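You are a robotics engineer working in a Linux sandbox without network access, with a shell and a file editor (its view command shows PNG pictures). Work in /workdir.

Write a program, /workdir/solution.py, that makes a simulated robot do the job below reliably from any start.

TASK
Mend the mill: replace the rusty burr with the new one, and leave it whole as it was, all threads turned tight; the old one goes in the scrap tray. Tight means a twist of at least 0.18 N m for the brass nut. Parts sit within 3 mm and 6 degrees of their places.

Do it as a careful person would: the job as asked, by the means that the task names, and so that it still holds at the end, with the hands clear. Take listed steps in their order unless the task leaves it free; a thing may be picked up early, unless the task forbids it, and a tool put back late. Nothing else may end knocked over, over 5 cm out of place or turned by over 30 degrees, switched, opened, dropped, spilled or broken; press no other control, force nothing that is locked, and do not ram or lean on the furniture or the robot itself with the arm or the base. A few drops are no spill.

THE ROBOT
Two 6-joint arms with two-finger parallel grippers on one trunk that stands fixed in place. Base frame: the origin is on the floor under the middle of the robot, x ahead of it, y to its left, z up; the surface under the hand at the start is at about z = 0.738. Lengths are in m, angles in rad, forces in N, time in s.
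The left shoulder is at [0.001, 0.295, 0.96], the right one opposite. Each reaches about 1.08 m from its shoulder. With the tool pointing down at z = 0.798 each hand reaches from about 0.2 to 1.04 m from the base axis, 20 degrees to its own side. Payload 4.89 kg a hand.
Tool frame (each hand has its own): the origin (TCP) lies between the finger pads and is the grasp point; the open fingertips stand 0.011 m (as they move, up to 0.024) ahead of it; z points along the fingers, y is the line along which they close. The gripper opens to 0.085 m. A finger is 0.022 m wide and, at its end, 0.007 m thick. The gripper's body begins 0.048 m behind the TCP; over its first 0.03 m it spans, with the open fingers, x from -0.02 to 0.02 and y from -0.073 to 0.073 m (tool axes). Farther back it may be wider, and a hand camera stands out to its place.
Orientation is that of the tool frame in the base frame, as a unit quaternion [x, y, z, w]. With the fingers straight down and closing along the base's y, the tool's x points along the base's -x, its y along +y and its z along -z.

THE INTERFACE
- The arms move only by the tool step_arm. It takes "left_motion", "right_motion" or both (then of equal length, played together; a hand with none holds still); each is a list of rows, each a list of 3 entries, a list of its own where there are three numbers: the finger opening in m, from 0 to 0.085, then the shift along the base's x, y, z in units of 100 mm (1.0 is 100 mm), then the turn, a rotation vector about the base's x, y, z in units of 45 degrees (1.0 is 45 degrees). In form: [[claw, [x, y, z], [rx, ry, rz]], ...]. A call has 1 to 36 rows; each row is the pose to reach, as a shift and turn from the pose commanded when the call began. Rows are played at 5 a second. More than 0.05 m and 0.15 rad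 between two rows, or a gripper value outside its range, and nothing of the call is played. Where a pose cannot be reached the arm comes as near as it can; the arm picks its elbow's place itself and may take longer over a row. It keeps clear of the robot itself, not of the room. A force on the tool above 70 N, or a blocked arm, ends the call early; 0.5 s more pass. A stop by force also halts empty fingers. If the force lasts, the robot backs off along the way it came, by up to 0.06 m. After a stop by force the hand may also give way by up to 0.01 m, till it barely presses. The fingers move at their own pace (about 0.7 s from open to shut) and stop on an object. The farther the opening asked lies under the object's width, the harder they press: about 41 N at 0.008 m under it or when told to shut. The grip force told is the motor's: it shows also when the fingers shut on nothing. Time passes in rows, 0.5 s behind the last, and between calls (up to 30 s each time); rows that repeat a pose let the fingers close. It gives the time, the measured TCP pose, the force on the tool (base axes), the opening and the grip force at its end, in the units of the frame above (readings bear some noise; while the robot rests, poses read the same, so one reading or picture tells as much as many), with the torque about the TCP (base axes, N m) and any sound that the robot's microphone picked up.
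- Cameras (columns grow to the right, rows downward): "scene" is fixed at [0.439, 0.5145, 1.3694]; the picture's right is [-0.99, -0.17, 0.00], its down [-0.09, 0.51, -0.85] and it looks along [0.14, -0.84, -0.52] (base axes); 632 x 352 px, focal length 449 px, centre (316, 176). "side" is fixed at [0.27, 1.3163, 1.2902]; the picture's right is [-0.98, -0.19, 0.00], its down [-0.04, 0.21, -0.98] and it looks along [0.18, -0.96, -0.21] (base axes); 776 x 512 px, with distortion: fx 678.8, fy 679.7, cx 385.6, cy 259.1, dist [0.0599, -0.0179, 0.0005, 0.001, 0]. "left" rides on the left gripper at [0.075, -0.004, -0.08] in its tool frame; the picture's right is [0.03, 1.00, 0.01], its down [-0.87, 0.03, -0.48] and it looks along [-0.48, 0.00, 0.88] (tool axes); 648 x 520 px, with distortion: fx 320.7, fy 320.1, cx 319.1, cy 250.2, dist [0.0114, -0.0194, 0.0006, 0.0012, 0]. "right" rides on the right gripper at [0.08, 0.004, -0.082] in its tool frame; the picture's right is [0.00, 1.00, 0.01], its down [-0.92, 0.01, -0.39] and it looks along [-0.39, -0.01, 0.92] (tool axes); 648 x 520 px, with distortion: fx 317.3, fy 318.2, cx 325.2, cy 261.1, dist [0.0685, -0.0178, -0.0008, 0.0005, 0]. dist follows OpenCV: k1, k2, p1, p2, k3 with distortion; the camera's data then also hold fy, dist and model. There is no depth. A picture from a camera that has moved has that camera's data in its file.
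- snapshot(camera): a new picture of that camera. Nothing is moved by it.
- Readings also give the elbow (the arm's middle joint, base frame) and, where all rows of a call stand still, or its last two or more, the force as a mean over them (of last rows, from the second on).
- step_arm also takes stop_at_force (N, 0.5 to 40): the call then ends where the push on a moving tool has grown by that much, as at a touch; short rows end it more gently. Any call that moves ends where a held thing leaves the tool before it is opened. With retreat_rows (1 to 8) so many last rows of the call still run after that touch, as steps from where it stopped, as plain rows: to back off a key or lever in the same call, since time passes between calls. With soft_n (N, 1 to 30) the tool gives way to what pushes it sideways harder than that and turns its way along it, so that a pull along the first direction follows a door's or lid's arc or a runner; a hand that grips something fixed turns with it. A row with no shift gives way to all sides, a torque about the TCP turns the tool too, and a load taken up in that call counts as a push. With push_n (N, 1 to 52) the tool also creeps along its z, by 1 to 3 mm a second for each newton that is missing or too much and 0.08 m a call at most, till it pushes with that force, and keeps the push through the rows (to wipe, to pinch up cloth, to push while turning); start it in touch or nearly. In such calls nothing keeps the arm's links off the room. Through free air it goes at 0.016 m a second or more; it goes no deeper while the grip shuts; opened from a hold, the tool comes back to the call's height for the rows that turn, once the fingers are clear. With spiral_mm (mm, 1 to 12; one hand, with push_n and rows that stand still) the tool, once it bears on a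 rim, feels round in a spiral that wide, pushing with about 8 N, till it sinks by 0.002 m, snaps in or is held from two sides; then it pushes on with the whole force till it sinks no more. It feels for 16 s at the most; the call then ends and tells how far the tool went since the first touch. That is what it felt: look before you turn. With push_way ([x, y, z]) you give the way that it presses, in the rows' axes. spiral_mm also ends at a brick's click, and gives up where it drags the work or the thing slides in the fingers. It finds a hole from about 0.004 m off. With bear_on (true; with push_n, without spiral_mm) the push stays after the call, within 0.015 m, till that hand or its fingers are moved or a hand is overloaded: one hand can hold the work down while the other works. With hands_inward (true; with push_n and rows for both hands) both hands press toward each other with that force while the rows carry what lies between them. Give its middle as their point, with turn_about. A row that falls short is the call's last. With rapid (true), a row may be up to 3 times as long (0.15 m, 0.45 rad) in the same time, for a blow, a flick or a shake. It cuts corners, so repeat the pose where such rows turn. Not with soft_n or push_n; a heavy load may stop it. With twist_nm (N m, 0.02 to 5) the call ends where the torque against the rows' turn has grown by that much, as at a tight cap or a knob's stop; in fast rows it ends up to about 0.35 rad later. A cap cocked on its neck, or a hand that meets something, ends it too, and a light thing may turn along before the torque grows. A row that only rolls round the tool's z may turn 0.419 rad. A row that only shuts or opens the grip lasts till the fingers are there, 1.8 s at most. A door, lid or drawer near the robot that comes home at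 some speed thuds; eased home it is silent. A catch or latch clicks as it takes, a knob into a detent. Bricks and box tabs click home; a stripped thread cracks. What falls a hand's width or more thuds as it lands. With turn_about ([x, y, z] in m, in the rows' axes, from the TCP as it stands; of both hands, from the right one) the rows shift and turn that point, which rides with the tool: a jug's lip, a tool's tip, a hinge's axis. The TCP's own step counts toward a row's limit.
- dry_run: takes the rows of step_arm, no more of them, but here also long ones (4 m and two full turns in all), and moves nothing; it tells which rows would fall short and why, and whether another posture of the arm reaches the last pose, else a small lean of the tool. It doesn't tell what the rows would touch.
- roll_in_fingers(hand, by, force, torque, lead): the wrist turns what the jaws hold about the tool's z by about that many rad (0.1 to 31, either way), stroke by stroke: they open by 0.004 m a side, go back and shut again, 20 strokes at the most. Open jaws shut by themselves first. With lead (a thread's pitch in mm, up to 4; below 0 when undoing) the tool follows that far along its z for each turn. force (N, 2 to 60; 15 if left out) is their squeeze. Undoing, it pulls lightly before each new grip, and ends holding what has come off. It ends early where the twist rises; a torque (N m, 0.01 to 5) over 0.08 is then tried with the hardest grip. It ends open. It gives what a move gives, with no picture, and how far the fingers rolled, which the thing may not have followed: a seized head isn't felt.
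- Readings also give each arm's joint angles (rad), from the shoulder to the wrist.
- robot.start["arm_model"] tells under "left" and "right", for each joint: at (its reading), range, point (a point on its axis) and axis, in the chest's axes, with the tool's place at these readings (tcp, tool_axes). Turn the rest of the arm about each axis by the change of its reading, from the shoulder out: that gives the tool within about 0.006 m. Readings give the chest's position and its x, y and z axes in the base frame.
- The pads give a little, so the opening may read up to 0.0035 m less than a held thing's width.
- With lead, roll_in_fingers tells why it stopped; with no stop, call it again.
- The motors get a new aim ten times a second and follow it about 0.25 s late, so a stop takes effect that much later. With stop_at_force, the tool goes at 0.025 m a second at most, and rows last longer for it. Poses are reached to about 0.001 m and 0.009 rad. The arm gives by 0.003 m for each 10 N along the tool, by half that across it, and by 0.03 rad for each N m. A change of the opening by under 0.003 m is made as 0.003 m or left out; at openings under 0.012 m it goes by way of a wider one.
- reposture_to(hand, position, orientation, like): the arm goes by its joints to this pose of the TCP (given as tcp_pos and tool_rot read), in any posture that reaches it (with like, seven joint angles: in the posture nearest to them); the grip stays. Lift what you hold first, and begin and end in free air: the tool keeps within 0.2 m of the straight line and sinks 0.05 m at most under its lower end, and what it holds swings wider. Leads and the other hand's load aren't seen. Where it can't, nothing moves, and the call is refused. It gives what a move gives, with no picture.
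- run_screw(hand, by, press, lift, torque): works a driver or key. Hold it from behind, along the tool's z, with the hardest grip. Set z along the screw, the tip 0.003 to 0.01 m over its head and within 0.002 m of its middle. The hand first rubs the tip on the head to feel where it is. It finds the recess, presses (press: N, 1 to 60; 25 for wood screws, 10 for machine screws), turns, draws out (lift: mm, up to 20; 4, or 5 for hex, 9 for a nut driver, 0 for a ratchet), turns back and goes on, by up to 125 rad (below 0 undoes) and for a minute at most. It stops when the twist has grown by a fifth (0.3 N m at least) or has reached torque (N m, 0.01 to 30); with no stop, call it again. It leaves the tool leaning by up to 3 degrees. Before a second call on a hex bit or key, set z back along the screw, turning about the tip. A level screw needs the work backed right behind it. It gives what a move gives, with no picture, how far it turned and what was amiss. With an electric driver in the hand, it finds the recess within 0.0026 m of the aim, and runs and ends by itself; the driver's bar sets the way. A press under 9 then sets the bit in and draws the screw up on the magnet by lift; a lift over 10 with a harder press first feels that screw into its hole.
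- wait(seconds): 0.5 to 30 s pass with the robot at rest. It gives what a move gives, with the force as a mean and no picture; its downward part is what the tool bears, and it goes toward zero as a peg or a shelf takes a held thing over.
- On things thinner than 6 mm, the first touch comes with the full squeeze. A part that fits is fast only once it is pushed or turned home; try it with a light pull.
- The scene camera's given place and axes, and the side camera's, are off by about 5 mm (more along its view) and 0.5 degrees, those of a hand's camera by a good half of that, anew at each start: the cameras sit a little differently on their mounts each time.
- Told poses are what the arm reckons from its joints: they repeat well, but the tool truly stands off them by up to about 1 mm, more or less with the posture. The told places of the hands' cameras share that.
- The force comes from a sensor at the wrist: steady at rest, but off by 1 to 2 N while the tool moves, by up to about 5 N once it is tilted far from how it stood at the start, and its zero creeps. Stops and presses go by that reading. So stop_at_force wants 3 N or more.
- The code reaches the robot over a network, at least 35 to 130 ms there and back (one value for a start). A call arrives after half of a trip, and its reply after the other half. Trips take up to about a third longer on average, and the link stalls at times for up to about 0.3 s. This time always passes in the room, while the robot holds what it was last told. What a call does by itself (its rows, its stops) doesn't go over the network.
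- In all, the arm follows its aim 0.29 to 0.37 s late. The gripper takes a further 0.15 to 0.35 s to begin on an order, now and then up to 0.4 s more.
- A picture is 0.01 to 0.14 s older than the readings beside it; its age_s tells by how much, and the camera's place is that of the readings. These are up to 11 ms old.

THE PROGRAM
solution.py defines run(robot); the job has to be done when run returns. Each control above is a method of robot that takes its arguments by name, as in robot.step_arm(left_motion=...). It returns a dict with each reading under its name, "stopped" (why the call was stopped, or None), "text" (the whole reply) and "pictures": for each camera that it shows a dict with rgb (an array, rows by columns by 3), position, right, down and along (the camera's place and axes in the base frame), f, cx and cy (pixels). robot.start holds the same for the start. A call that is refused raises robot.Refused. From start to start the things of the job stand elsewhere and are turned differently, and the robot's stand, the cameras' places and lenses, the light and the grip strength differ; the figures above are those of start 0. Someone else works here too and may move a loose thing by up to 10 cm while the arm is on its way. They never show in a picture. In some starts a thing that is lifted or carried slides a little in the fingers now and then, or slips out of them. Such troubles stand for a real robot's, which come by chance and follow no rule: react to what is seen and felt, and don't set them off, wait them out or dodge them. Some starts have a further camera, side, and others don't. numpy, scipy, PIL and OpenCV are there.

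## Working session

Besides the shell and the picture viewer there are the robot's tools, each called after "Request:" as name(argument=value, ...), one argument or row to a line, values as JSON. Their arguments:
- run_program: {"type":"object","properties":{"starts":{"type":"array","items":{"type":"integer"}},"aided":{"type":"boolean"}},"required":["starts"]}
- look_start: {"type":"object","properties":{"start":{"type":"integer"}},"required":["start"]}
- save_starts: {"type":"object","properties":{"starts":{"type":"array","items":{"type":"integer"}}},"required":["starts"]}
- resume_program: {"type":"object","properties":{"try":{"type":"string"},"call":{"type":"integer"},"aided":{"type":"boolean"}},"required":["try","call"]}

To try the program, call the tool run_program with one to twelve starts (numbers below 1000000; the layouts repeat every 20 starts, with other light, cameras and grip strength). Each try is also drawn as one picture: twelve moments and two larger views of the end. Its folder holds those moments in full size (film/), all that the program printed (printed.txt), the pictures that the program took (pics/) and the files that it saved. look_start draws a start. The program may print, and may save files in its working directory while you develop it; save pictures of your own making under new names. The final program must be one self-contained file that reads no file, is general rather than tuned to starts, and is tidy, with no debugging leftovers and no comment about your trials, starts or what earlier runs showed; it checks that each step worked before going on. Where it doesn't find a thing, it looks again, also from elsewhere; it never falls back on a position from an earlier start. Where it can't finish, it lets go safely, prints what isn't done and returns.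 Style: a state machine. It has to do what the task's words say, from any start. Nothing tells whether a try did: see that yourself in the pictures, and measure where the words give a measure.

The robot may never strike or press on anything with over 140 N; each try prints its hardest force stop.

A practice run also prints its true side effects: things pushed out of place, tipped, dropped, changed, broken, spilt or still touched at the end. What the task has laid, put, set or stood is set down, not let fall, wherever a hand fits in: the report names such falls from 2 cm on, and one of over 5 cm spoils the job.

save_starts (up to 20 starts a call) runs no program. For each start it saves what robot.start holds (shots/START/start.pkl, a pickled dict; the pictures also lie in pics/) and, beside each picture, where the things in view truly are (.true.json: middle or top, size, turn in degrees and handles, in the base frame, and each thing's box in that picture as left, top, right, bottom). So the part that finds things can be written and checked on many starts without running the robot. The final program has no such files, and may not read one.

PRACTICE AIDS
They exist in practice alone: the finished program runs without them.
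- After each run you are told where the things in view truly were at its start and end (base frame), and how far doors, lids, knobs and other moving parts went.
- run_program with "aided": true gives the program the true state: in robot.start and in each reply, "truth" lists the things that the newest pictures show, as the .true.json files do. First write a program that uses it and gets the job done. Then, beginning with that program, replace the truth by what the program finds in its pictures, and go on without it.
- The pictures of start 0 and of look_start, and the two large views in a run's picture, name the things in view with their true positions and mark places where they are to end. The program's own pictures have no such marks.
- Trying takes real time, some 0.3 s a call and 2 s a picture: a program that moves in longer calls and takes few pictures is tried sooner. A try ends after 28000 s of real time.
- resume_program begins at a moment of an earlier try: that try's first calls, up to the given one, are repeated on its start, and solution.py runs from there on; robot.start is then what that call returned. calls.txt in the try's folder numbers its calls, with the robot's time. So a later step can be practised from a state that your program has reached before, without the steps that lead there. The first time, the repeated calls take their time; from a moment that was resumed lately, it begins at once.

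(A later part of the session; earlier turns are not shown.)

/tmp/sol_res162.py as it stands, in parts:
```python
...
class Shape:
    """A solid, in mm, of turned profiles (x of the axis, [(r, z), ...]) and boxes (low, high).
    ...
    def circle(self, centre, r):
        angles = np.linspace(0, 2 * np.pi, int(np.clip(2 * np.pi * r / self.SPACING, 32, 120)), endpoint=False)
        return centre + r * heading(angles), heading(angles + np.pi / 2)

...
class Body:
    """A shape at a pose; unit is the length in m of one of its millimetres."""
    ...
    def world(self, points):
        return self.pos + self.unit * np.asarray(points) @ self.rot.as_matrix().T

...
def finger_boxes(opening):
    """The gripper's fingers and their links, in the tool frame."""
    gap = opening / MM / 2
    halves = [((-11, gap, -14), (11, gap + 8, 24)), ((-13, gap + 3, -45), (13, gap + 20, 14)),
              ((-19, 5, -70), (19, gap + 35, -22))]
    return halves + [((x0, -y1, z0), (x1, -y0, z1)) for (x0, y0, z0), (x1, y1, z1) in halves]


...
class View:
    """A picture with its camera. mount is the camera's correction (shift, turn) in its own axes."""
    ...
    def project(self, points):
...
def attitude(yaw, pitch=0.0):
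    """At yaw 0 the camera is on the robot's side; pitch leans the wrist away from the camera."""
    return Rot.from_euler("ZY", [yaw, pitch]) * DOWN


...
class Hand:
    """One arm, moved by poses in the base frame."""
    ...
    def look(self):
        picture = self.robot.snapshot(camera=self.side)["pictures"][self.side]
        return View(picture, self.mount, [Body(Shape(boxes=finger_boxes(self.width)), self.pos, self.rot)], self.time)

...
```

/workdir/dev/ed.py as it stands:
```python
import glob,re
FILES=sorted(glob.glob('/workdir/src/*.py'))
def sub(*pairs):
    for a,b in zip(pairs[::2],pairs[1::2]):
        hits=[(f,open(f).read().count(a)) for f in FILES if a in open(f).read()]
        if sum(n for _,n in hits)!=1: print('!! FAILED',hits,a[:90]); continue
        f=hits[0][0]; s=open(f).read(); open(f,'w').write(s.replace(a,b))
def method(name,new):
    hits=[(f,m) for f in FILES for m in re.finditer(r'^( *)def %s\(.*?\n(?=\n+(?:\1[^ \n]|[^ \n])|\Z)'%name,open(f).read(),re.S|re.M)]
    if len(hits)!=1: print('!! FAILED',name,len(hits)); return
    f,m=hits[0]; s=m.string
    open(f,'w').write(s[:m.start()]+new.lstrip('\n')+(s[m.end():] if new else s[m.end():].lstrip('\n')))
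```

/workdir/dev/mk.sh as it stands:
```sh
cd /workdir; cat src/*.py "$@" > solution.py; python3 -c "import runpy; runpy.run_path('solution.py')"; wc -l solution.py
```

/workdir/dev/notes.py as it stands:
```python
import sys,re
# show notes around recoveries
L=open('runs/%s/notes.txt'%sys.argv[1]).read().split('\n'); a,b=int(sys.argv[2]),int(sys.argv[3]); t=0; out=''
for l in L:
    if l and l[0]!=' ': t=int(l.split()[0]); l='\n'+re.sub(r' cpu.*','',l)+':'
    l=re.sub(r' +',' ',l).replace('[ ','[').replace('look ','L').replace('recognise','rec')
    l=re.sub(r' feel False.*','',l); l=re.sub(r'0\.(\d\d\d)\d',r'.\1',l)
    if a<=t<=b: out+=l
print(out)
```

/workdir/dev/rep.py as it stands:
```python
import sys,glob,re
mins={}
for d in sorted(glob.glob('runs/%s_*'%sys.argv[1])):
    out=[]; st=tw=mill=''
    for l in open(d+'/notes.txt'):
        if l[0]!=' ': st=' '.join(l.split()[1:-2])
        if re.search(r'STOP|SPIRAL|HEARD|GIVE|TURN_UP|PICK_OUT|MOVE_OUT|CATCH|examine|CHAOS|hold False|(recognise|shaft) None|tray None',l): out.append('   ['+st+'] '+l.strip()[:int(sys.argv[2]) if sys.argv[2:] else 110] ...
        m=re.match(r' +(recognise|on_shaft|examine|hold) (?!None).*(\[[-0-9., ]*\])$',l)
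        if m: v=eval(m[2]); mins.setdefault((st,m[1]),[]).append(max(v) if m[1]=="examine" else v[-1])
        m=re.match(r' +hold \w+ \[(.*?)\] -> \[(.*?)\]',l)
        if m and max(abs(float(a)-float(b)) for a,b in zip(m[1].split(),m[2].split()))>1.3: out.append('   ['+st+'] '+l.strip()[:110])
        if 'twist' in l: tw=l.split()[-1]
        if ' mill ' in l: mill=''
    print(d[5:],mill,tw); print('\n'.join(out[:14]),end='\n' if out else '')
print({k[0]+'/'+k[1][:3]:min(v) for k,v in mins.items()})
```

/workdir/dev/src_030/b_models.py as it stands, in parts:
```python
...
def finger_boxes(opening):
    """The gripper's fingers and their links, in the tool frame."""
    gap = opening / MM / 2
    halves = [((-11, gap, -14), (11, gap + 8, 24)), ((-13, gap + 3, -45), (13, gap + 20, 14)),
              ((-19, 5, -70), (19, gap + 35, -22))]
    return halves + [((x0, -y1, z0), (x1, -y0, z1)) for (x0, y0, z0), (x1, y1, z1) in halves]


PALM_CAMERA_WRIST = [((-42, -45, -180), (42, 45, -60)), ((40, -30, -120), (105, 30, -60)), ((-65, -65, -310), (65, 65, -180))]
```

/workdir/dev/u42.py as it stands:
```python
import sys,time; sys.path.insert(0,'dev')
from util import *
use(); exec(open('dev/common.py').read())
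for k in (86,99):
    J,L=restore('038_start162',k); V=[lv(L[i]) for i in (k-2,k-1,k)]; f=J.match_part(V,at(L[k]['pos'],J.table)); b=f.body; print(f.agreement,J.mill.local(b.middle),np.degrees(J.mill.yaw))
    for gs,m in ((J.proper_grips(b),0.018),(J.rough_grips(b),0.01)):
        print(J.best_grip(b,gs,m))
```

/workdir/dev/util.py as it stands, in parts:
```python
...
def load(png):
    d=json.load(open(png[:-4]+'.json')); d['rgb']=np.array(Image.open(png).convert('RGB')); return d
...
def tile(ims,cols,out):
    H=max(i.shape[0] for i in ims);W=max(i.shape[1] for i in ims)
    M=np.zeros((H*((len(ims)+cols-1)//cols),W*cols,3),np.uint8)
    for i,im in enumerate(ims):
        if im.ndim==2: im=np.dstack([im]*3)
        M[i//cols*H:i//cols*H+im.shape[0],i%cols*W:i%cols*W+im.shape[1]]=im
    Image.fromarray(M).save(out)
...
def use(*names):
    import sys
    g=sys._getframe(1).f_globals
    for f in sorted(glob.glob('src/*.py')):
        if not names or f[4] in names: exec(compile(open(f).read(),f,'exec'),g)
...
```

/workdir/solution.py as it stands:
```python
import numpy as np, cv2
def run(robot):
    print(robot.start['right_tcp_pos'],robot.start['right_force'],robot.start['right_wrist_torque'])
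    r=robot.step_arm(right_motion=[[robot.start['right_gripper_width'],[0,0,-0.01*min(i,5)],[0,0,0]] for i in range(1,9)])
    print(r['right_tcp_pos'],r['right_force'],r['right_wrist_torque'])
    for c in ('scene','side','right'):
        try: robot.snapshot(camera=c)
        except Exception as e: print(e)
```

View /workdir/v/u1.png

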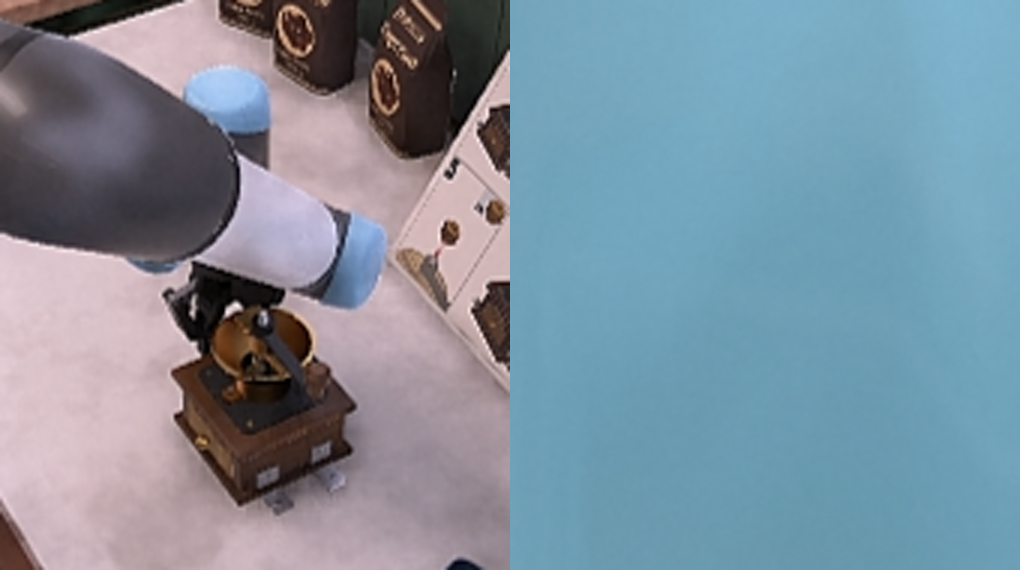

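```bash
cd /workdir && cat > /tmp/probe.py <<'E'

def run(robot):
    r,l=Hand(robot,'right'),Hand(robot,'left')
    l.fly(np.array([0.45,0.30,1.15]),np.pi/2,0); l.fly(pitch=1.2)
    r.fly(np.array([0.45,-0.02,1.05]),0,0,claw=0.04)
    ims=[]
    for yaw in (0,np.pi/2,-np.pi/2):
        r.fly(yaw=yaw); v=l.look(); im=cv2.resize(np.asarray(v.picture['rgb']),None,fx=2,fy=2,interpolation=cv2.INTER_CUBIC)
        im=(255*(im/255.)**0.6).astype(np.uint8)
        b=Body(Shape(boxes=finger_boxes(r.width)+PALM_CAMERA_WRIST),r.pos,r.rot)
        for p in v.project(b.hull): cv2.circle(im,tuple(int(x) for x in np.round(p*2+0.5)),0,(0,255,0),-1)
        c=v.project(b.world([0,0,-100]))*2
        ims.append(cv2.getRectSubPix(im,(500,640),tuple(map(float,c))))
    cv2.imwrite('seq.png',np.hstack(ims)[...,::-1])
E
cat src/[a-f]*.py /tmp/probe.py > solution.py
```

```text
(no output)
```

Request:
run_program(
  starts=[162],
  aided=true,
)

```text
start 162: the program ran to its end; ended at 22 s after 10 calls; force stops 0; side effects: none; picture: runs/040_start162/film.png
truly, at the start (base frame, m): new burr middle [0.523, 0.098, 0.759], turned 69.0 degrees; hopper middle [0.516, -0.125, 0.85], turned -96.0 degrees; iron crank middle [0.511, -0.17, 0.902], turned -96.0 degrees; brass nut middle [0.516, -0.125, 0.91], turned -28.0 degrees; rusty burr middle [0.516, -0.125, 0.835], turned -96.0 degrees; scrap tray top [0.524, -0.439, 0.744], turned -76.0 degrees
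truly, at the end (base frame, m): new burr middle [0.523, 0.098, 0.759], turned 69.0 degrees; hopper middle [0.516, -0.125, 0.85], turned -96.0 degrees; iron crank middle [0.511, -0.17, 0.902], turned -96.0 degrees; brass nut middle [0.516, -0.125, 0.91], turned -28.0 degrees; rusty burr middle [0.516, -0.125, 0.835], turned -96.0 degrees; scrap tray top [0.524, -0.439, 0.744], turned -76.0 degrees
```

View /workdir/runs/040_start162/seq.png

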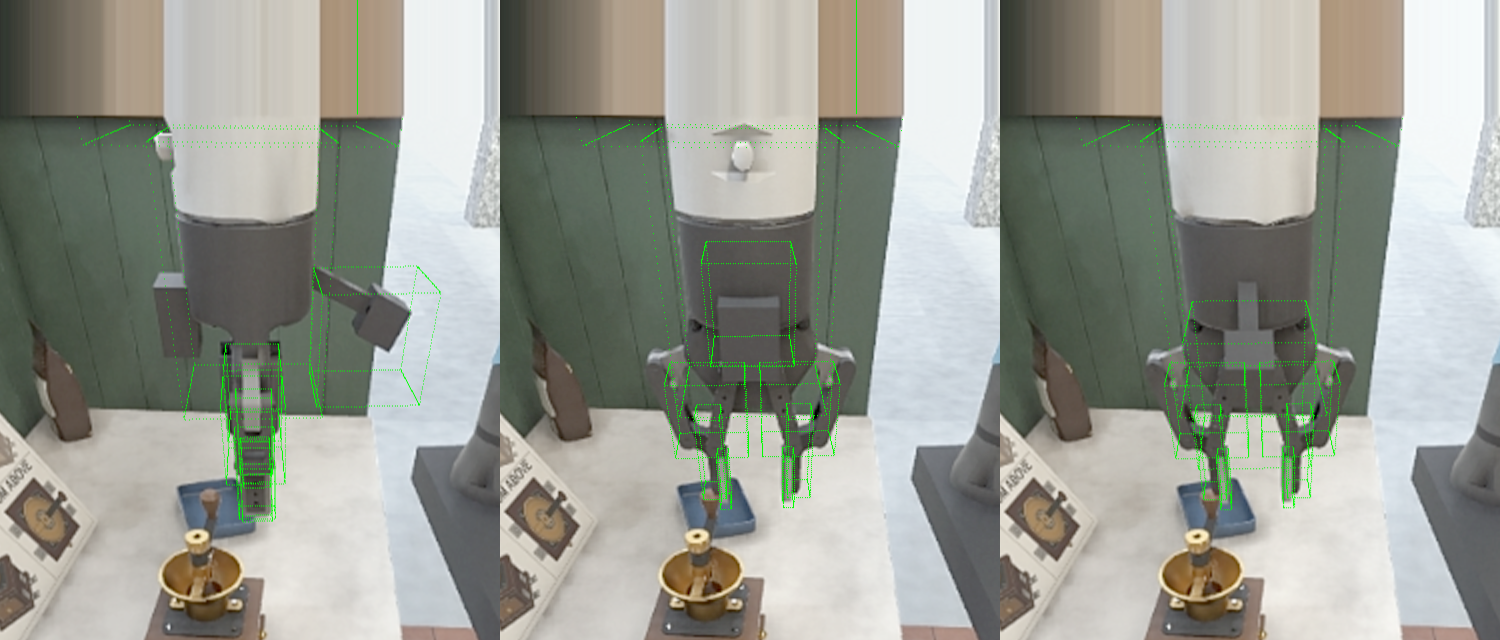

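```bash
cd /workdir/dev && python3 - <<'E'
from ed import *
sub('''              ((-19, 5, -70), (19, gap + 35, -22))]''','''              ((-19, 5, -70), (19, gap + 35, -22)), ((-19, 0, -90), (19, 61 + 0.29 * gap, -45))]''')
sub('''PALM_CAMERA_WRIST = [((-42, -45, -180), (42, 45, -60)), ((40, -30, -120), (105, 30, -60)), ((-65, -65, -310), (65, 65, -180))]''',
'''# Behind the fingers: the gripper's body, the block on its back, the camera and the wrist.
HAND_BOXES = [((-39, -39, -180), (39, 39, -85)), ((-59, -19, -125), (-35, 19, -78)),
              ((35, -17, -120), (95, 17, -76)), ((-65, -65, -310), (65, 65, -180))]''')
sub("PALM_CAMERA_WRIST","HAND_BOXES")
E
cd .. && sh dev/mk.sh dev/trace.py && cat > dev/u43.py <<'E'
import sys,time,glob; sys.path.insert(0,'dev')
from util import *
use(); ims=[]
for f,yaw in zip(sorted(glob.glob('runs/040_start162/pics/*left.png'))[-3:],(0,np.pi/2,-np.pi/2)):
    v=View(load(f)); im=cv2.resize(np.asarray(v.picture['rgb']),None,fx=3,fy=3,interpolation=cv2.INTER_CUBIC); im=(255*(im/255.)**0.6).astype(np.uint8)
    b=Body(Shape(boxes=finger_boxes(0.04)+HAND_BOXES),np.array([0.45,-0.02,1.05]),attitude(yaw))
    for p in v.project(b.hull): cv2.circle(im,tuple(int(x) for x in np.round(p*3+1)),0,(0,255,0),-1)
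    ims.append(cv2.getRectSubPix(im,(440,500),tuple(map(float,v.project(b.world([0,0,-60]))*3+(20,0)))))
tile(ims,3,'v/u1.png')
E
python3 dev/u43.py; python3 dev/u42.py
```

```text
1589 solution.py
0.6189191750581167 [-95.232  21.577 -65.5  ] -95.82628071039757
(Grip(tcp=array([ 0.548, -0.029,  0.767]), yaw=np.float64(-1.3419635613183059), pitch=0, width=np.float64(0.025405283911162226), skew=0), np.float64(-0.002723200479630222))
(Grip(tcp=array([ 0.549, -0.024,  0.77 ]), yaw=np.float64(-1.8655623369166063), pitch=-0.25, width=np.float64(0.024773412621620076), skew=np.float64(1.3506432230053766e-05)), np.float64(0.0203893907510776))
0.518923462641132 [-83.869  42.73  -65.5  ] -95.82628071039757
(Grip(tcp=array([ 0.568, -0.043,  0.767]), yaw=np.float64(-1.5747552559176756), pitch=0, width=np.float64(0.025405283911162226), skew=0), np.float64(-0.004297354378233841))
(Grip(tcp=array([ 0.57 , -0.038,  0.77 ]), yaw=np.float64(-1.8365546437168254), pitch=-0.25, width=np.float64(0.024784283827635187), skew=np.float64(4.19794246358518e-05)), np.float64(0.013948738091575017))
```

View /workdir/v/u1.png

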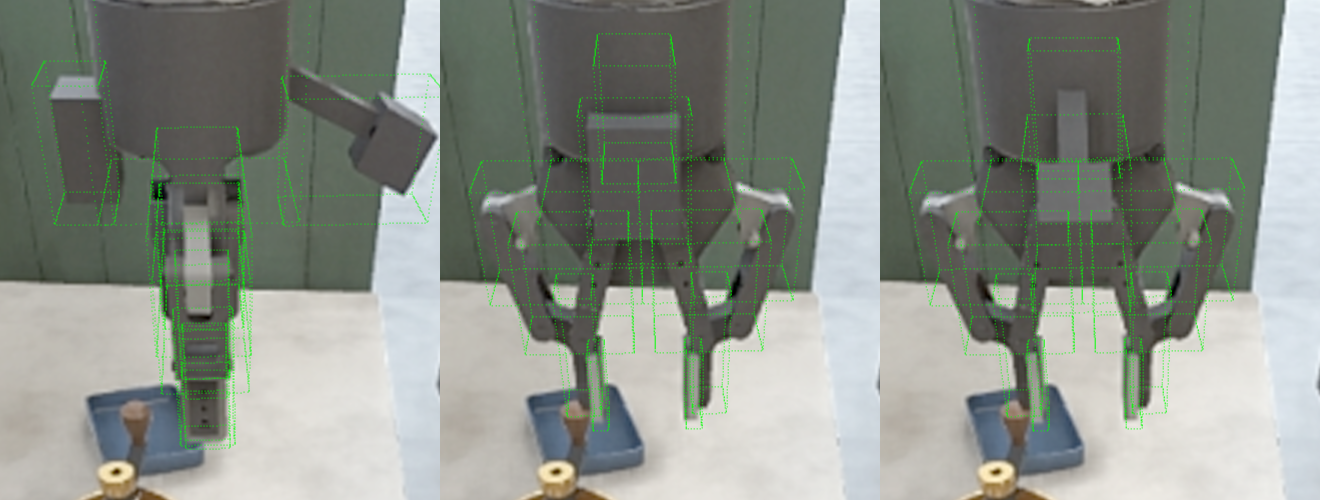

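```bash
cd /workdir/dev && python3 - <<'E'
from ed import *
sub("((-19, 0, -90), (19, 61 + 0.29 * gap, -45))","((-8, 0, -90), (8, 61 + 0.29 * gap, -45))")
E
cd .. && python3 dev/mkres.py 038_start162 96 find_part
```

```text
1603 solution.py
call 418 857.9
```

Request:
resume_program(
  try="038_start162",
  call=418,
)

```text
start 162: the program ran to its end; ended at 1241 s after 179 calls; force stops 0; side effects: none; picture: runs/041_start162/film.png
truly, at the start (base frame, m): new burr middle [0.523, 0.098, 0.759], turned 69.0 degrees; hopper middle [0.516, -0.125, 0.85], turned -96.0 degrees; iron crank middle [0.511, -0.17, 0.902], turned -96.0 degrees; brass nut middle [0.516, -0.125, 0.91], turned -28.0 degrees; rusty burr middle [0.516, -0.125, 0.835], turned -96.0 degrees; scrap tray top [0.524, -0.439, 0.744], turned -76.0 degrees
truly, at the end (base frame, m): new burr middle [0.516, -0.125, 0.835], turned 25.0 degrees; hopper middle [0.516, -0.125, 0.85], turned -95.0 degrees; iron crank middle [0.511, -0.169, 0.904], turned -96.0 degrees; rusty burr middle [0.526, -0.441, 0.762], turned -139.0 degrees; scrap tray top [0.524, -0.439, 0.744], turned -76.0 degrees; scrap tray middle [0.524, -0.439, 0.753], turned -76.0 degrees
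The mill is mended and the rusty burr is in the scrap tray.
```

```bash
cd /workdir && python3 dev/notes.py 041_start162 850 1300 | cut -c1-200; sh dev/mk.sh dev/trace.py
```

```text
858 FIND_PART brass nut: L0 L1 L2 L3 examine [.484 -.148 .867] yaw 16.1 tilt 22.1 [-0.0, 0.02, -0.01, -0.0, -0.02, 0.03, -0.04, 0.07, 0.1, -0.11, -0.08, -0.11, -0.04, -0.05, 0.07, 0.0, 0.01, -0.09, 0.
903 PICK brass nut: grip [.277 -.024 .767] yaw 45 pitch -0.26 w 25.4 room 30.0  L8 rec [.282 -.019 .757] yaw -179.8 tilt 180.0 [0.9] L9 rec [.281 -0.02 .757] yaw 157.3 tilt 180.0 [0.88] L10 rec [.281 
928 TURN_UP brass nut: turning at [.595 .074 .739] 1.40 gap 0.054 feel True [-0.5 -0.2 18.3] [0.0, 2.1, -0.6]
952 FIND_PART brass nut: L11 L12 L13 L14 examine [.589 .064 .752] yaw -68.4 tilt 90.0 [0.26, 0.69, 0.3, 0.28, 0.29, 0.69]
973 PICK brass nut: grip [.596 .046 .767] yaw 112 pitch -0.26 w 25.4 room 30.0  L15 rec [.589 .064 .752] yaw -69.1 tilt 90.0 [0.87] L16 rec [.589 .064 .752] yaw -68.8 tilt 90.0 [0.85] L17 rec [.589 .0
995 TURN_UP brass nut: turning at [.595 .074 .739] 1.40 gap 0.054 feel True [-0. 0.1 15.9] [0.3, 3.0, -1.2] twist -0.12
1017 FIND_PART brass nut: L18 L19 L20 L21 examine [.598 .066 .739] yaw 3.2 tilt 0.0 [0.67, 0.31, 0.3, 0.48, 0.46, 0.67]
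1038 PICK brass nut: grip [.598 .066 .767] yaw 24 pitch 0.00 w 25.4 room 30.0  L22 rec [.598 .066 .739] yaw -94.2 tilt 0.0 [0.7] L23 rec [.598 .066 .739] yaw -79.2 tilt 0.0 [0.78] L24 rec [.598 .066 .
1062 FIT brass nut: L25 hold True [0.3 0.2 27.7] -> [-0.9 0.6 27.7] [0.514 -0.125 .921] yaw 59.7 tilt 0.0 [0.59, 0.28] feel True [-0.1 -0.2 9.6] [0.5, 1.3, -0.3]
1077 CHECK_FIT brass nut: L26 on_shaft [.515 -.125 .905] yaw -95.8 tilt 0.0 [0.72]
1078 SCREW brass nut: twist 0.41
1229 INSPECT brass nut: L27 on_shaft [.515 -.125 .815] yaw -95.4 tilt 0.0 [0.63] on_shaft [.515 -.125 .883] yaw -96.0 tilt 0.2 [0.58] on_shaft [.515 -.125 .897] yaw -91.2 tilt 0.0 [0.72]
1589 solution.py
```

Request:
run_program(
  starts=[164,165,166,167,168,169,170,171,172,173,174,175],
)

```text
start 164: the program ran to its end; ended at 691 s after 325 calls; force stops 0; side effects: none; picture: runs/042_start164/film.png
truly, at the start (base frame, m): new burr middle [0.405, 0.17, 0.767], turned -87.0 degrees; hopper middle [0.562, 0.143, 0.859], turned -76.0 degrees; iron crank middle [0.573, 0.099, 0.913], turned -76.0 degrees; brass nut middle [0.562, 0.143, 0.917], turned -76.0 degrees; rusty burr middle [0.562, 0.143, 0.844], turned -76.0 degrees; scrap tray top [0.692, -0.113, 0.752], turned -59.0 degrees
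truly, at the end (base frame, m): new burr middle [0.562, 0.143, 0.844], turned -74.0 degrees; hopper middle [0.562, 0.143, 0.859], turned -76.0 degrees; iron crank middle [0.573, 0.1, 0.913], turned -76.0 degrees; brass nut middle [0.562, 0.143, 0.917], turned 118.0 degrees; rusty burr middle [0.694, -0.113, 0.77], turned -90.0 degrees; scrap tray top [0.692, -0.113, 0.752], turned -59.0 degrees
pick, rusty burr: it slipped out of the fingers
fit, brass nut: it slipped out of the fingers
The mill is mended and the rusty burr is in the scrap tray.

start 165: the program ran to its end; ended at 985 s after 397 calls; force stops 0; side effects: none; picture: runs/042_start165/film.png
truly, at the start (base frame, m): new burr middle [0.447, 0.151, 0.753], turned 135.0 degrees; hopper middle [0.657, 0.136, 0.842], turned -79.0 degrees; iron crank middle [0.665, 0.094, 0.894], turned -79.0 degrees; brass nut middle [0.657, 0.136, 0.897], turned -79.0 degrees; rusty burr middle [0.657, 0.136, 0.827], turned -79.0 degrees; scrap tray top [0.737, -0.15, 0.739], turned -95.0 degrees
truly, at the end (base frame, m): new burr middle [0.657, 0.136, 0.827], turned 102.0 degrees; hopper middle [0.658, 0.136, 0.842], turned -79.0 degrees; iron crank middle [0.665, 0.094, 0.894], turned -79.0 degrees; brass nut middle [0.657, 0.136, 0.897], turned 15.0 degrees; rusty burr middle [0.739, -0.15, 0.757], turned -109.0 degrees; scrap tray top [0.737, -0.151, 0.739], turned -95.0 degrees
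park, crank: it slipped out of the fingers
pick_out, crank: the fingers did not close on it
The mill is mended and the rusty burr is in the scrap tray.

start 166: the program ran to its end; ended at 612 s after 288 calls; force stops 0; side effects: none; picture: runs/042_start166/film.png
truly, at the start (base frame, m): new burr middle [0.573, 0.068, 0.759], turned 95.0 degrees; hopper middle [0.63, -0.228, 0.851], turned -102.0 degrees; iron crank middle [0.621, -0.271, 0.905], turned -102.0 degrees; brass nut middle [0.63, -0.228, 0.908], turned -102.0 degrees; rusty burr middle [0.63, -0.228, 0.836], turned -102.0 degrees; scrap tray top [0.606, -0.544, 0.745], turned -98.0 degrees; scrap tray middle [0.606, -0.544, 0.755], turned -98.0 degrees
truly, at the end (base frame, m): new burr middle [0.63, -0.228, 0.836], turned 78.0 degrees; hopper middle [0.631, -0.228, 0.851], turned -102.0 degrees; iron crank middle [0.621, -0.271, 0.905], turned -102.0 degrees; brass nut middle [0.63, -0.228, 0.908], turned -17.0 degrees; rusty burr middle [0.608, -0.546, 0.763], turned -132.0 degrees; scrap tray top [0.606, -0.544, 0.745], turned -98.0 degrees; scrap tray middle [0.606, -0.544, 0.755], turned -98.0 degrees
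The mill is mended and the rusty burr is in the scrap tray.

start 167: the program ran to its end; ended at 604 s after 287 calls; force stops 0; side effects: none; picture: runs/042_start167/film.png
truly, at the start (base frame, m): new burr middle [0.759, -0.007, 0.752], turned -82.0 degrees; hopper middle [0.653, -0.017, 0.842], turned -97.0 degrees; iron crank middle [0.648, -0.06, 0.894], turned -97.0 degrees; brass nut middle [0.653, -0.017, 0.897], turned -97.0 degrees; rusty burr middle [0.653, -0.017, 0.827], turned -97.0 degrees; scrap tray top [0.599, -0.17, 0.739], turned 85.0 degrees; scrap tray middle [0.599, -0.17, 0.748], turned 85.0 degrees
truly, at the end (base frame, m): new burr middle [0.653, -0.016, 0.827], turned 144.0 degrees; hopper middle [0.653, -0.017, 0.842], turned -97.0 degrees; iron crank middle [0.648, -0.06, 0.894], turned -97.0 degrees; brass nut middle [0.653, -0.017, 0.897], turned 156.0 degrees; rusty burr middle [0.603, -0.169, 0.757], turned -107.0 degrees; scrap tray top [0.599, -0.17, 0.739], turned 85.0 degrees
The mill is mended and the rusty burr is in the scrap tray.

start 168: the program ran to its end; ended at 611 s after 296 calls; force stops 0; side effects: none; picture: runs/042_start168/film.png
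truly, at the start (base frame, m): new burr middle [0.703, -0.023, 0.764], turned 33.0 degrees; hopper middle [0.607, -0.224, 0.854], turned -105.0 degrees; iron crank middle [0.596, -0.266, 0.906], turned -105.0 degrees; brass nut middle [0.607, -0.224, 0.91], turned -15.0 degrees; rusty burr middle [0.607, -0.224, 0.839], turned -105.0 degrees; scrap tray top [0.573, -0.543, 0.749], turned -117.0 degrees
truly, at the end (base frame, m): new burr middle [0.607, -0.224, 0.839], turned 15.0 degrees; hopper middle [0.607, -0.224, 0.854], turned -105.0 degrees; iron crank middle [0.596, -0.266, 0.906], turned -105.0 degrees; brass nut middle [0.607, -0.224, 0.91], turned -106.0 degrees; rusty burr middle [0.574, -0.544, 0.768], turned -133.0 degrees; scrap tray top [0.573, -0.543, 0.749], turned -117.0 degrees; scrap tray middle [0.573, -0.543, 0.759], turned -117.0 degrees
pick, rusty burr: it slipped out of the fingers
The mill is mended and the rusty burr is in the scrap tray.

start 169: the program ran to its end; ended at 607 s after 283 calls; force stops 0; side effects: none; picture: runs/042_start169/film.png
truly, at the start (base frame, m): new burr middle [0.605, 0.075, 0.766], turned 91.0 degrees; hopper middle [0.656, -0.056, 0.86], turned -92.0 degrees; iron crank middle [0.655, -0.101, 0.913], turned -92.0 degrees; brass nut middle [0.656, -0.056, 0.918], turned 54.0 degrees; rusty burr middle [0.656, -0.056, 0.844], turned -92.0 degrees; scrap tray top [0.69, -0.385, 0.751], turned -92.0 degrees; scrap tray middle [0.69, -0.385, 0.762], turned -92.0 degrees
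truly, at the end (base frame, m): new burr middle [0.656, -0.056, 0.844], turned 28.0 degrees; hopper middle [0.656, -0.056, 0.86], turned -92.0 degrees; iron crank middle [0.655, -0.101, 0.914], turned -92.0 degrees; brass nut middle [0.656, -0.056, 0.917], turned 174.0 degrees; rusty burr middle [0.693, -0.386, 0.77], turned -136.0 degrees; scrap tray top [0.691, -0.385, 0.751], turned -92.0 degrees
The mill is mended and the rusty burr is in the scrap tray.

start 170: the program ran to its end; ended at 750 s after 347 calls; force stops 0; side effects: none; picture: runs/042_start170/film.png
truly, at the start (base frame, m): new burr middle [0.549, 0.226, 0.767], turned 22.0 degrees; hopper middle [0.685, -0.04, 0.856], turned -95.0 degrees; iron crank middle [0.681, -0.083, 0.907], turned -95.0 degrees; brass nut middle [0.685, -0.04, 0.91], turned -95.0 degrees; rusty burr middle [0.685, -0.04, 0.841], turned -95.0 degrees; scrap tray top [0.708, -0.362, 0.754], turned -112.0 degrees; scrap tray middle [0.708, -0.362, 0.764], turned -112.0 degrees
truly, at the end (base frame, m): new burr middle [0.685, -0.041, 0.841], turned -34.0 degrees; hopper middle [0.685, -0.04, 0.856], turned -94.0 degrees; iron crank middle [0.681, -0.083, 0.907], turned -95.0 degrees; brass nut middle [0.685, -0.04, 0.91], turned -88.0 degrees; rusty burr middle [0.711, -0.363, 0.772], turned -122.0 degrees; scrap tray top [0.708, -0.362, 0.754], turned -112.0 degrees
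pick, hopper: it slipped out of the fingers
pick, brass nut: it is no longer where it was
The mill is mended and the rusty burr is in the scrap tray.

start 171: the program ran to its end; ended at 573 s after 282 calls; force stops 0; side effects: none; picture: runs/042_start171/film.png
truly, at the start (base frame, m): new burr middle [0.789, -0.02, 0.758], turned -104.0 degrees; hopper middle [0.674, -0.097, 0.847], turned -104.0 degrees; iron crank middle [0.663, -0.139, 0.896], turned -104.0 degrees; brass nut middle [0.674, -0.097, 0.904], turned 175.0 degrees; rusty burr middle [0.674, -0.097, 0.832], turned -104.0 degrees; scrap tray top [0.635, -0.378, 0.744], turned -110.0 degrees
truly, at the end (base frame, m): new burr middle [0.674, -0.097, 0.832], turned -105.0 degrees; hopper middle [0.674, -0.097, 0.847], turned -104.0 degrees; iron crank middle [0.663, -0.138, 0.898], turned -104.0 degrees; brass nut middle [0.674, -0.097, 0.902], turned 169.0 degrees; rusty burr middle [0.638, -0.379, 0.762], turned -129.0 degrees; scrap tray top [0.635, -0.378, 0.744], turned -110.0 degrees; scrap tray middle [0.635, -0.378, 0.754], turned -110.0 degrees
The mill is mended and the rusty burr is in the scrap tray.

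start 172: the program ran to its end; ended at 565 s after 267 calls; force stops 0; side effects: none; picture: runs/042_start172/film.png
truly, at the start (base frame, m): new burr middle [0.618, 0.198, 0.762], turned 9.0 degrees; hopper middle [0.538, -0.007, 0.851], turned -95.0 degrees; iron crank middle [0.534, -0.051, 0.901], turned -95.0 degrees; brass nut middle [0.538, -0.007, 0.909], turned 154.0 degrees; rusty burr middle [0.538, -0.007, 0.836], turned -95.0 degrees; scrap tray top [0.539, -0.31, 0.747], turned -102.0 degrees; leaflet middle [0.835, -0.007, 0.871], turned -93.0 degrees; scrap tray middle [0.539, -0.31, 0.757], turned -102.0 degrees; coffee bean bag middle [0.925, 0.3, 0.845], turned -53.0 degrees
truly, at the end (base frame, m): new burr middle [0.538, -0.007, 0.836], turned 25.0 degrees; hopper middle [0.538, -0.007, 0.851], turned -95.0 degrees; iron crank middle [0.534, -0.05, 0.903], turned -95.0 degrees; brass nut middle [0.538, -0.007, 0.907], turned 40.0 degrees; rusty burr middle [0.541, -0.31, 0.765], turned -123.0 degrees; scrap tray top [0.539, -0.31, 0.747], turned -102.0 degrees; scrap tray middle [0.539, -0.31, 0.757], turned -102.0 degrees
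The mill is mended and the rusty burr is in the scrap tray.

start 173: the program ran to its end; ended at 626 s after 299 calls; force stops 0; side effects: none; picture: runs/042_start173/film.png
truly, at the start (base frame, m): new burr middle [0.533, 0.006, 0.754], turned -105.0 degrees; hopper middle [0.559, -0.108, 0.844], turned -94.0 degrees; iron crank middle [0.555, -0.152, 0.894], turned -94.0 degrees; brass nut middle [0.559, -0.108, 0.902], turned -142.0 degrees; rusty burr middle [0.559, -0.108, 0.829], turned -94.0 degrees; scrap tray top [0.569, -0.392, 0.74], turned -78.0 degrees; scrap tray middle [0.569, -0.392, 0.75], turned -78.0 degrees; leaflet middle [0.87, -0.106, 0.868], turned -87.0 degrees
truly, at the end (base frame, m): new burr middle [0.558, -0.108, 0.829], turned 25.0 degrees; hopper middle [0.559, -0.108, 0.844], turned -94.0 degrees; iron crank middle [0.555, -0.151, 0.896], turned -94.0 degrees; brass nut middle [0.559, -0.108, 0.9], turned -171.0 degrees; rusty burr middle [0.571, -0.392, 0.758], turned -132.0 degrees; scrap tray top [0.57, -0.391, 0.74], turned -78.0 degrees; scrap tray middle [0.57, -0.391, 0.75], turned -78.0 degrees
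The mill is mended and the rusty burr is in the scrap tray.

start 174: the program ran to its end; ended at 792 s after 383 calls; force stops 0; side effects: none; picture: runs/042_start174/film.png
truly, at the start (base frame, m): new burr middle [0.607, 0.269, 0.754], turned 178.0 degrees; hopper middle [0.62, 0.104, 0.842], turned -81.0 degrees; iron crank middle [0.627, 0.062, 0.894], turned -81.0 degrees; brass nut middle [0.62, 0.104, 0.897], turned -81.0 degrees; rusty burr middle [0.62, 0.104, 0.827], turned -81.0 degrees; scrap tray top [0.714, -0.196, 0.74], turned -99.0 degrees; scrap tray middle [0.714, -0.196, 0.749], turned -99.0 degrees
truly, at the end (base frame, m): new burr middle [0.62, 0.104, 0.827], turned 160.0 degrees; hopper middle [0.62, 0.104, 0.842], turned -81.0 degrees; iron crank middle [0.627, 0.062, 0.894], turned -81.0 degrees; brass nut middle [0.62, 0.104, 0.897], turned 157.0 degrees; rusty burr middle [0.716, -0.196, 0.757], turned -112.0 degrees; scrap tray top [0.714, -0.196, 0.74], turned -99.0 degrees
pick, new burr: it is no longer where it was
The mill is mended and the rusty burr is in the scrap tray.

start 175: the program ran to its end; ended at 690 s after 339 calls; force stops 0; side effects: none; picture: runs/042_start175/film.png
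truly, at the start (base frame, m): new burr middle [0.725, 0.32, 0.753], turned 158.0 degrees; hopper middle [0.638, 0.057, 0.84], turned -88.0 degrees; iron crank middle [0.639, 0.014, 0.889], turned -88.0 degrees; brass nut middle [0.638, 0.057, 0.897], turned -22.0 degrees; rusty burr middle [0.638, 0.057, 0.825], turned -88.0 degrees; scrap tray top [0.697, -0.222, 0.739], turned -87.0 degrees; scrap tray middle [0.697, -0.222, 0.749], turned -87.0 degrees
truly, at the end (base frame, m): new burr middle [0.638, 0.057, 0.825], turned 92.0 degrees; hopper middle [0.638, 0.057, 0.84], turned -88.0 degrees; iron crank middle [0.639, 0.015, 0.891], turned -89.0 degrees; brass nut middle [0.638, 0.057, 0.894], turned 67.0 degrees; rusty burr middle [0.7, -0.221, 0.757], turned -114.0 degrees; scrap tray top [0.697, -0.221, 0.739], turned -87.0 degrees
pick, rusty burr: it slipped out of the fingers
The mill is mended and the rusty burr is in the scrap tray.
```

```bash
cd /workdir && cp -r src dev/src_042; python3 dev/rep.py 042 | grep "^042" | tr '\n' ' '; echo; python3 dev/notes.py 042_start165 200 620 | cut -c1-230 | head -32; grep -h "cpu" runs/042_*/notes.txt | grep INSPECT | tr '\n' ' '; grep -c SPIRAL runs/042_*/notes.txt runs/038_*/notes.txt | grep -v ":0"
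```

```text
042_start164  0.55 042_start165  0.44 042_start166  0.43 042_start167  0.39 042_start168  0.4 042_start169  0.38 042_start170  0.38 042_start171  0.43 042_start172  0.5 042_start173  0.4 042_start174  0.38 042_start175  0.37 

200 PICK crank: grip [.657 .136 .905] yaw 11 pitch 0.00 w 20.7 room 14.4  width .020
211 PARK crank: HEARD thud 214.5 STOP 214.5 [.573 -0.012 .956] w .009 claw .008 stopped in row 8 (right hand): the held thing left the tool; the comma
214 RECOVER crank:
218 FIND_PART crank: L14 L15 L16 L17 examine [.469 .049 .744] yaw 46.4 tilt 80.0 [0.14, -0.04, 0.14, -0.04, 0.54, 0.07, 0.16, -0.07, 0.22, -0.02, 0.22, -0.07, 0.23, 0.54]
238 PICK hopper: grip [.657 .136 .880] yaw 101 pitch 0.00 w 20.7 room 14.4  width .020
276 PARK hopper: feel True [0.3 -0.2 10. ] [0.2, -0.1, -5.4] L18 rec [.625 -.031 .734] yaw -78.7 tilt 0.0 [0.64]
291 PICK rusty burr: grip [.657 .136 .858] yaw 41 pitch 0.00 w 18.7 room 0.0  width .018
309 SCRAP rusty burr: L19 tray [.738 -0.15 .738] yaw 85.2 tilt 0.0 feel True [0.2 0.1 10.3] [-0.1, -0.1, -0.1] L20 rec [.739 -0.15 .738] yaw -110.1 tilt 0.0 [0.64]
327 CHECK_SCRAP rusty burr: L21 tray [.739 -.150 .738] yaw 85.5 tilt 0.0
330 PICK new burr: grip [.448 .151 .784] yaw 46 pitch 0.00 w 18.7 room 30.0  L22 rec [0.447 .151 .734] yaw 14.8 tilt 0.0 [0.46] L23 rec [.447 .151 .734] yaw 14.2 tilt 0.0 [0.46] L24 rec [0.447 .151 .734] yaw 14.4 tilt 0.0 [0.45] w
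349 FIT new burr: L25 hold True [0. 0.5 49. ] -> [0.2 0.1 49. ] [.657 .136 .910] yaw -23.6 tilt 0.0 [0.49, 0.25]
371 CHECK_FIT new burr: L26 on_shaft [.657 .136 .808] yaw -75.4 tilt 0.0 [0.43]
373 PICK hopper: grip [.625 -.031 .806] yaw 101 pitch 0.00 w 20.7 room 30.0  L27 rec [.625 -.032 .734] yaw -78.7 tilt 0.0 [0.65] L28 rec [.625 -.032 .734] yaw -78.8 tilt 0.0 [0.61] L29 rec [.625 -.032 .734] yaw -78.6 tilt 0.0 [0.5
392 FIT hopper: L30 hold True [-0.4 -0.7 72.6] -> [-0.3 -0.1 72.6] [.656 0.136 .910] yaw -79.4 tilt 0.0 [0.57, 0.03]
414 CHECK_FIT hopper: L31 on_shaft [.657 .136 .808] yaw -78.4 tilt 0.0 [0.58]
416 PICK crank:
416 PICK_OUT crank: grip [.530 .006 .762] yaw 31 pitch 0.00 w 41.6 room 30.0 ROUGH L32 rec [.469 .049 .744] yaw 46.5 tilt 80.0 [0.5] L33 rec [.469 .049 .744] yaw 46.5 tilt 80.0 [0.54] L34 rec [.469 .050 .744] yaw 46.4 tilt 80.0 [0
438 RECOVER crank:
444 FIND_PART crank: L35 L36 L37 L38 examine [.465 .062 .744] yaw 39.0 tilt 80.0 [0.15, 0.08, 0.14, -0.02, 0.54, -0.0, 0.14, -0.02, 0.18, -0.09, 0.1, -0.02, 0.23, 0.54]
464 PICK crank:
464 PICK_OUT crank: grip [.479 .074 .765] yaw 39 pitch 0.00 w 20.2 room 30.0 ROUGH L39 rec [.465 .062 .744] yaw 39.2 tilt 80.0 [0.45] L40 rec [.465 .062 .744] yaw 39.2 tilt 80.0 [0.48] L41 rec [.465 .062 .744] yaw 39.2 tilt 80.0 [
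512 MOVE_OUT crank: turning at [.577 -.063 .734] -2.60 gap 0.045 feel True [0.3 0.5 29.7] [0.2, -0.5, -1.0]
533 FIND_PART crank: L42 L43 L44 L45 examine [.589 -.049 .744] yaw -125.4 tilt 80.0 [0.12, 0.12, 0.16, -0.0, 0.51, -0.06, 0.14, -0.05, 0.18, -0.09, 0.14, -0.06, 0.34, 0.52]
556 PICK crank: grip [.575 -0.069 .762] yaw 55 pitch -0.26 w 20.7 room 30.0  L46 rec [.589 -.048 .744] yaw -125.3 tilt 80.0 [0.52] L47 rec [.589 -.048 .744] yaw -125.2 tilt 80.0 [0.46] L48 rec [.589 -0.049 .744] yaw -125.3 tilt 80
604 TURN_UP crank: turning at [.537 -.063 .734] 1.40 gap 0.030 feel True [-0.3 -0.1 19.6] [1.0, -0.4, 0.5]
680 INSPECT brass nut cpu 22 973 INSPECT brass nut cpu 195 600 INSPECT brass nut cpu 18 590 INSPECT brass nut cpu 18 597 INSPECT brass nut cpu 18 596 INSPECT brass nut cpu 18 737 INSPECT brass nut cpu 21 560 INSPECT brass nut cpu 17 555 INSPECT brass nut cpu 18 614 INSPECT brass nut cpu 17 778 INSPECT brass nut cpu 27 675 INSPECT brass nut cpu 20 runs/042_start166/notes.txt:1
```

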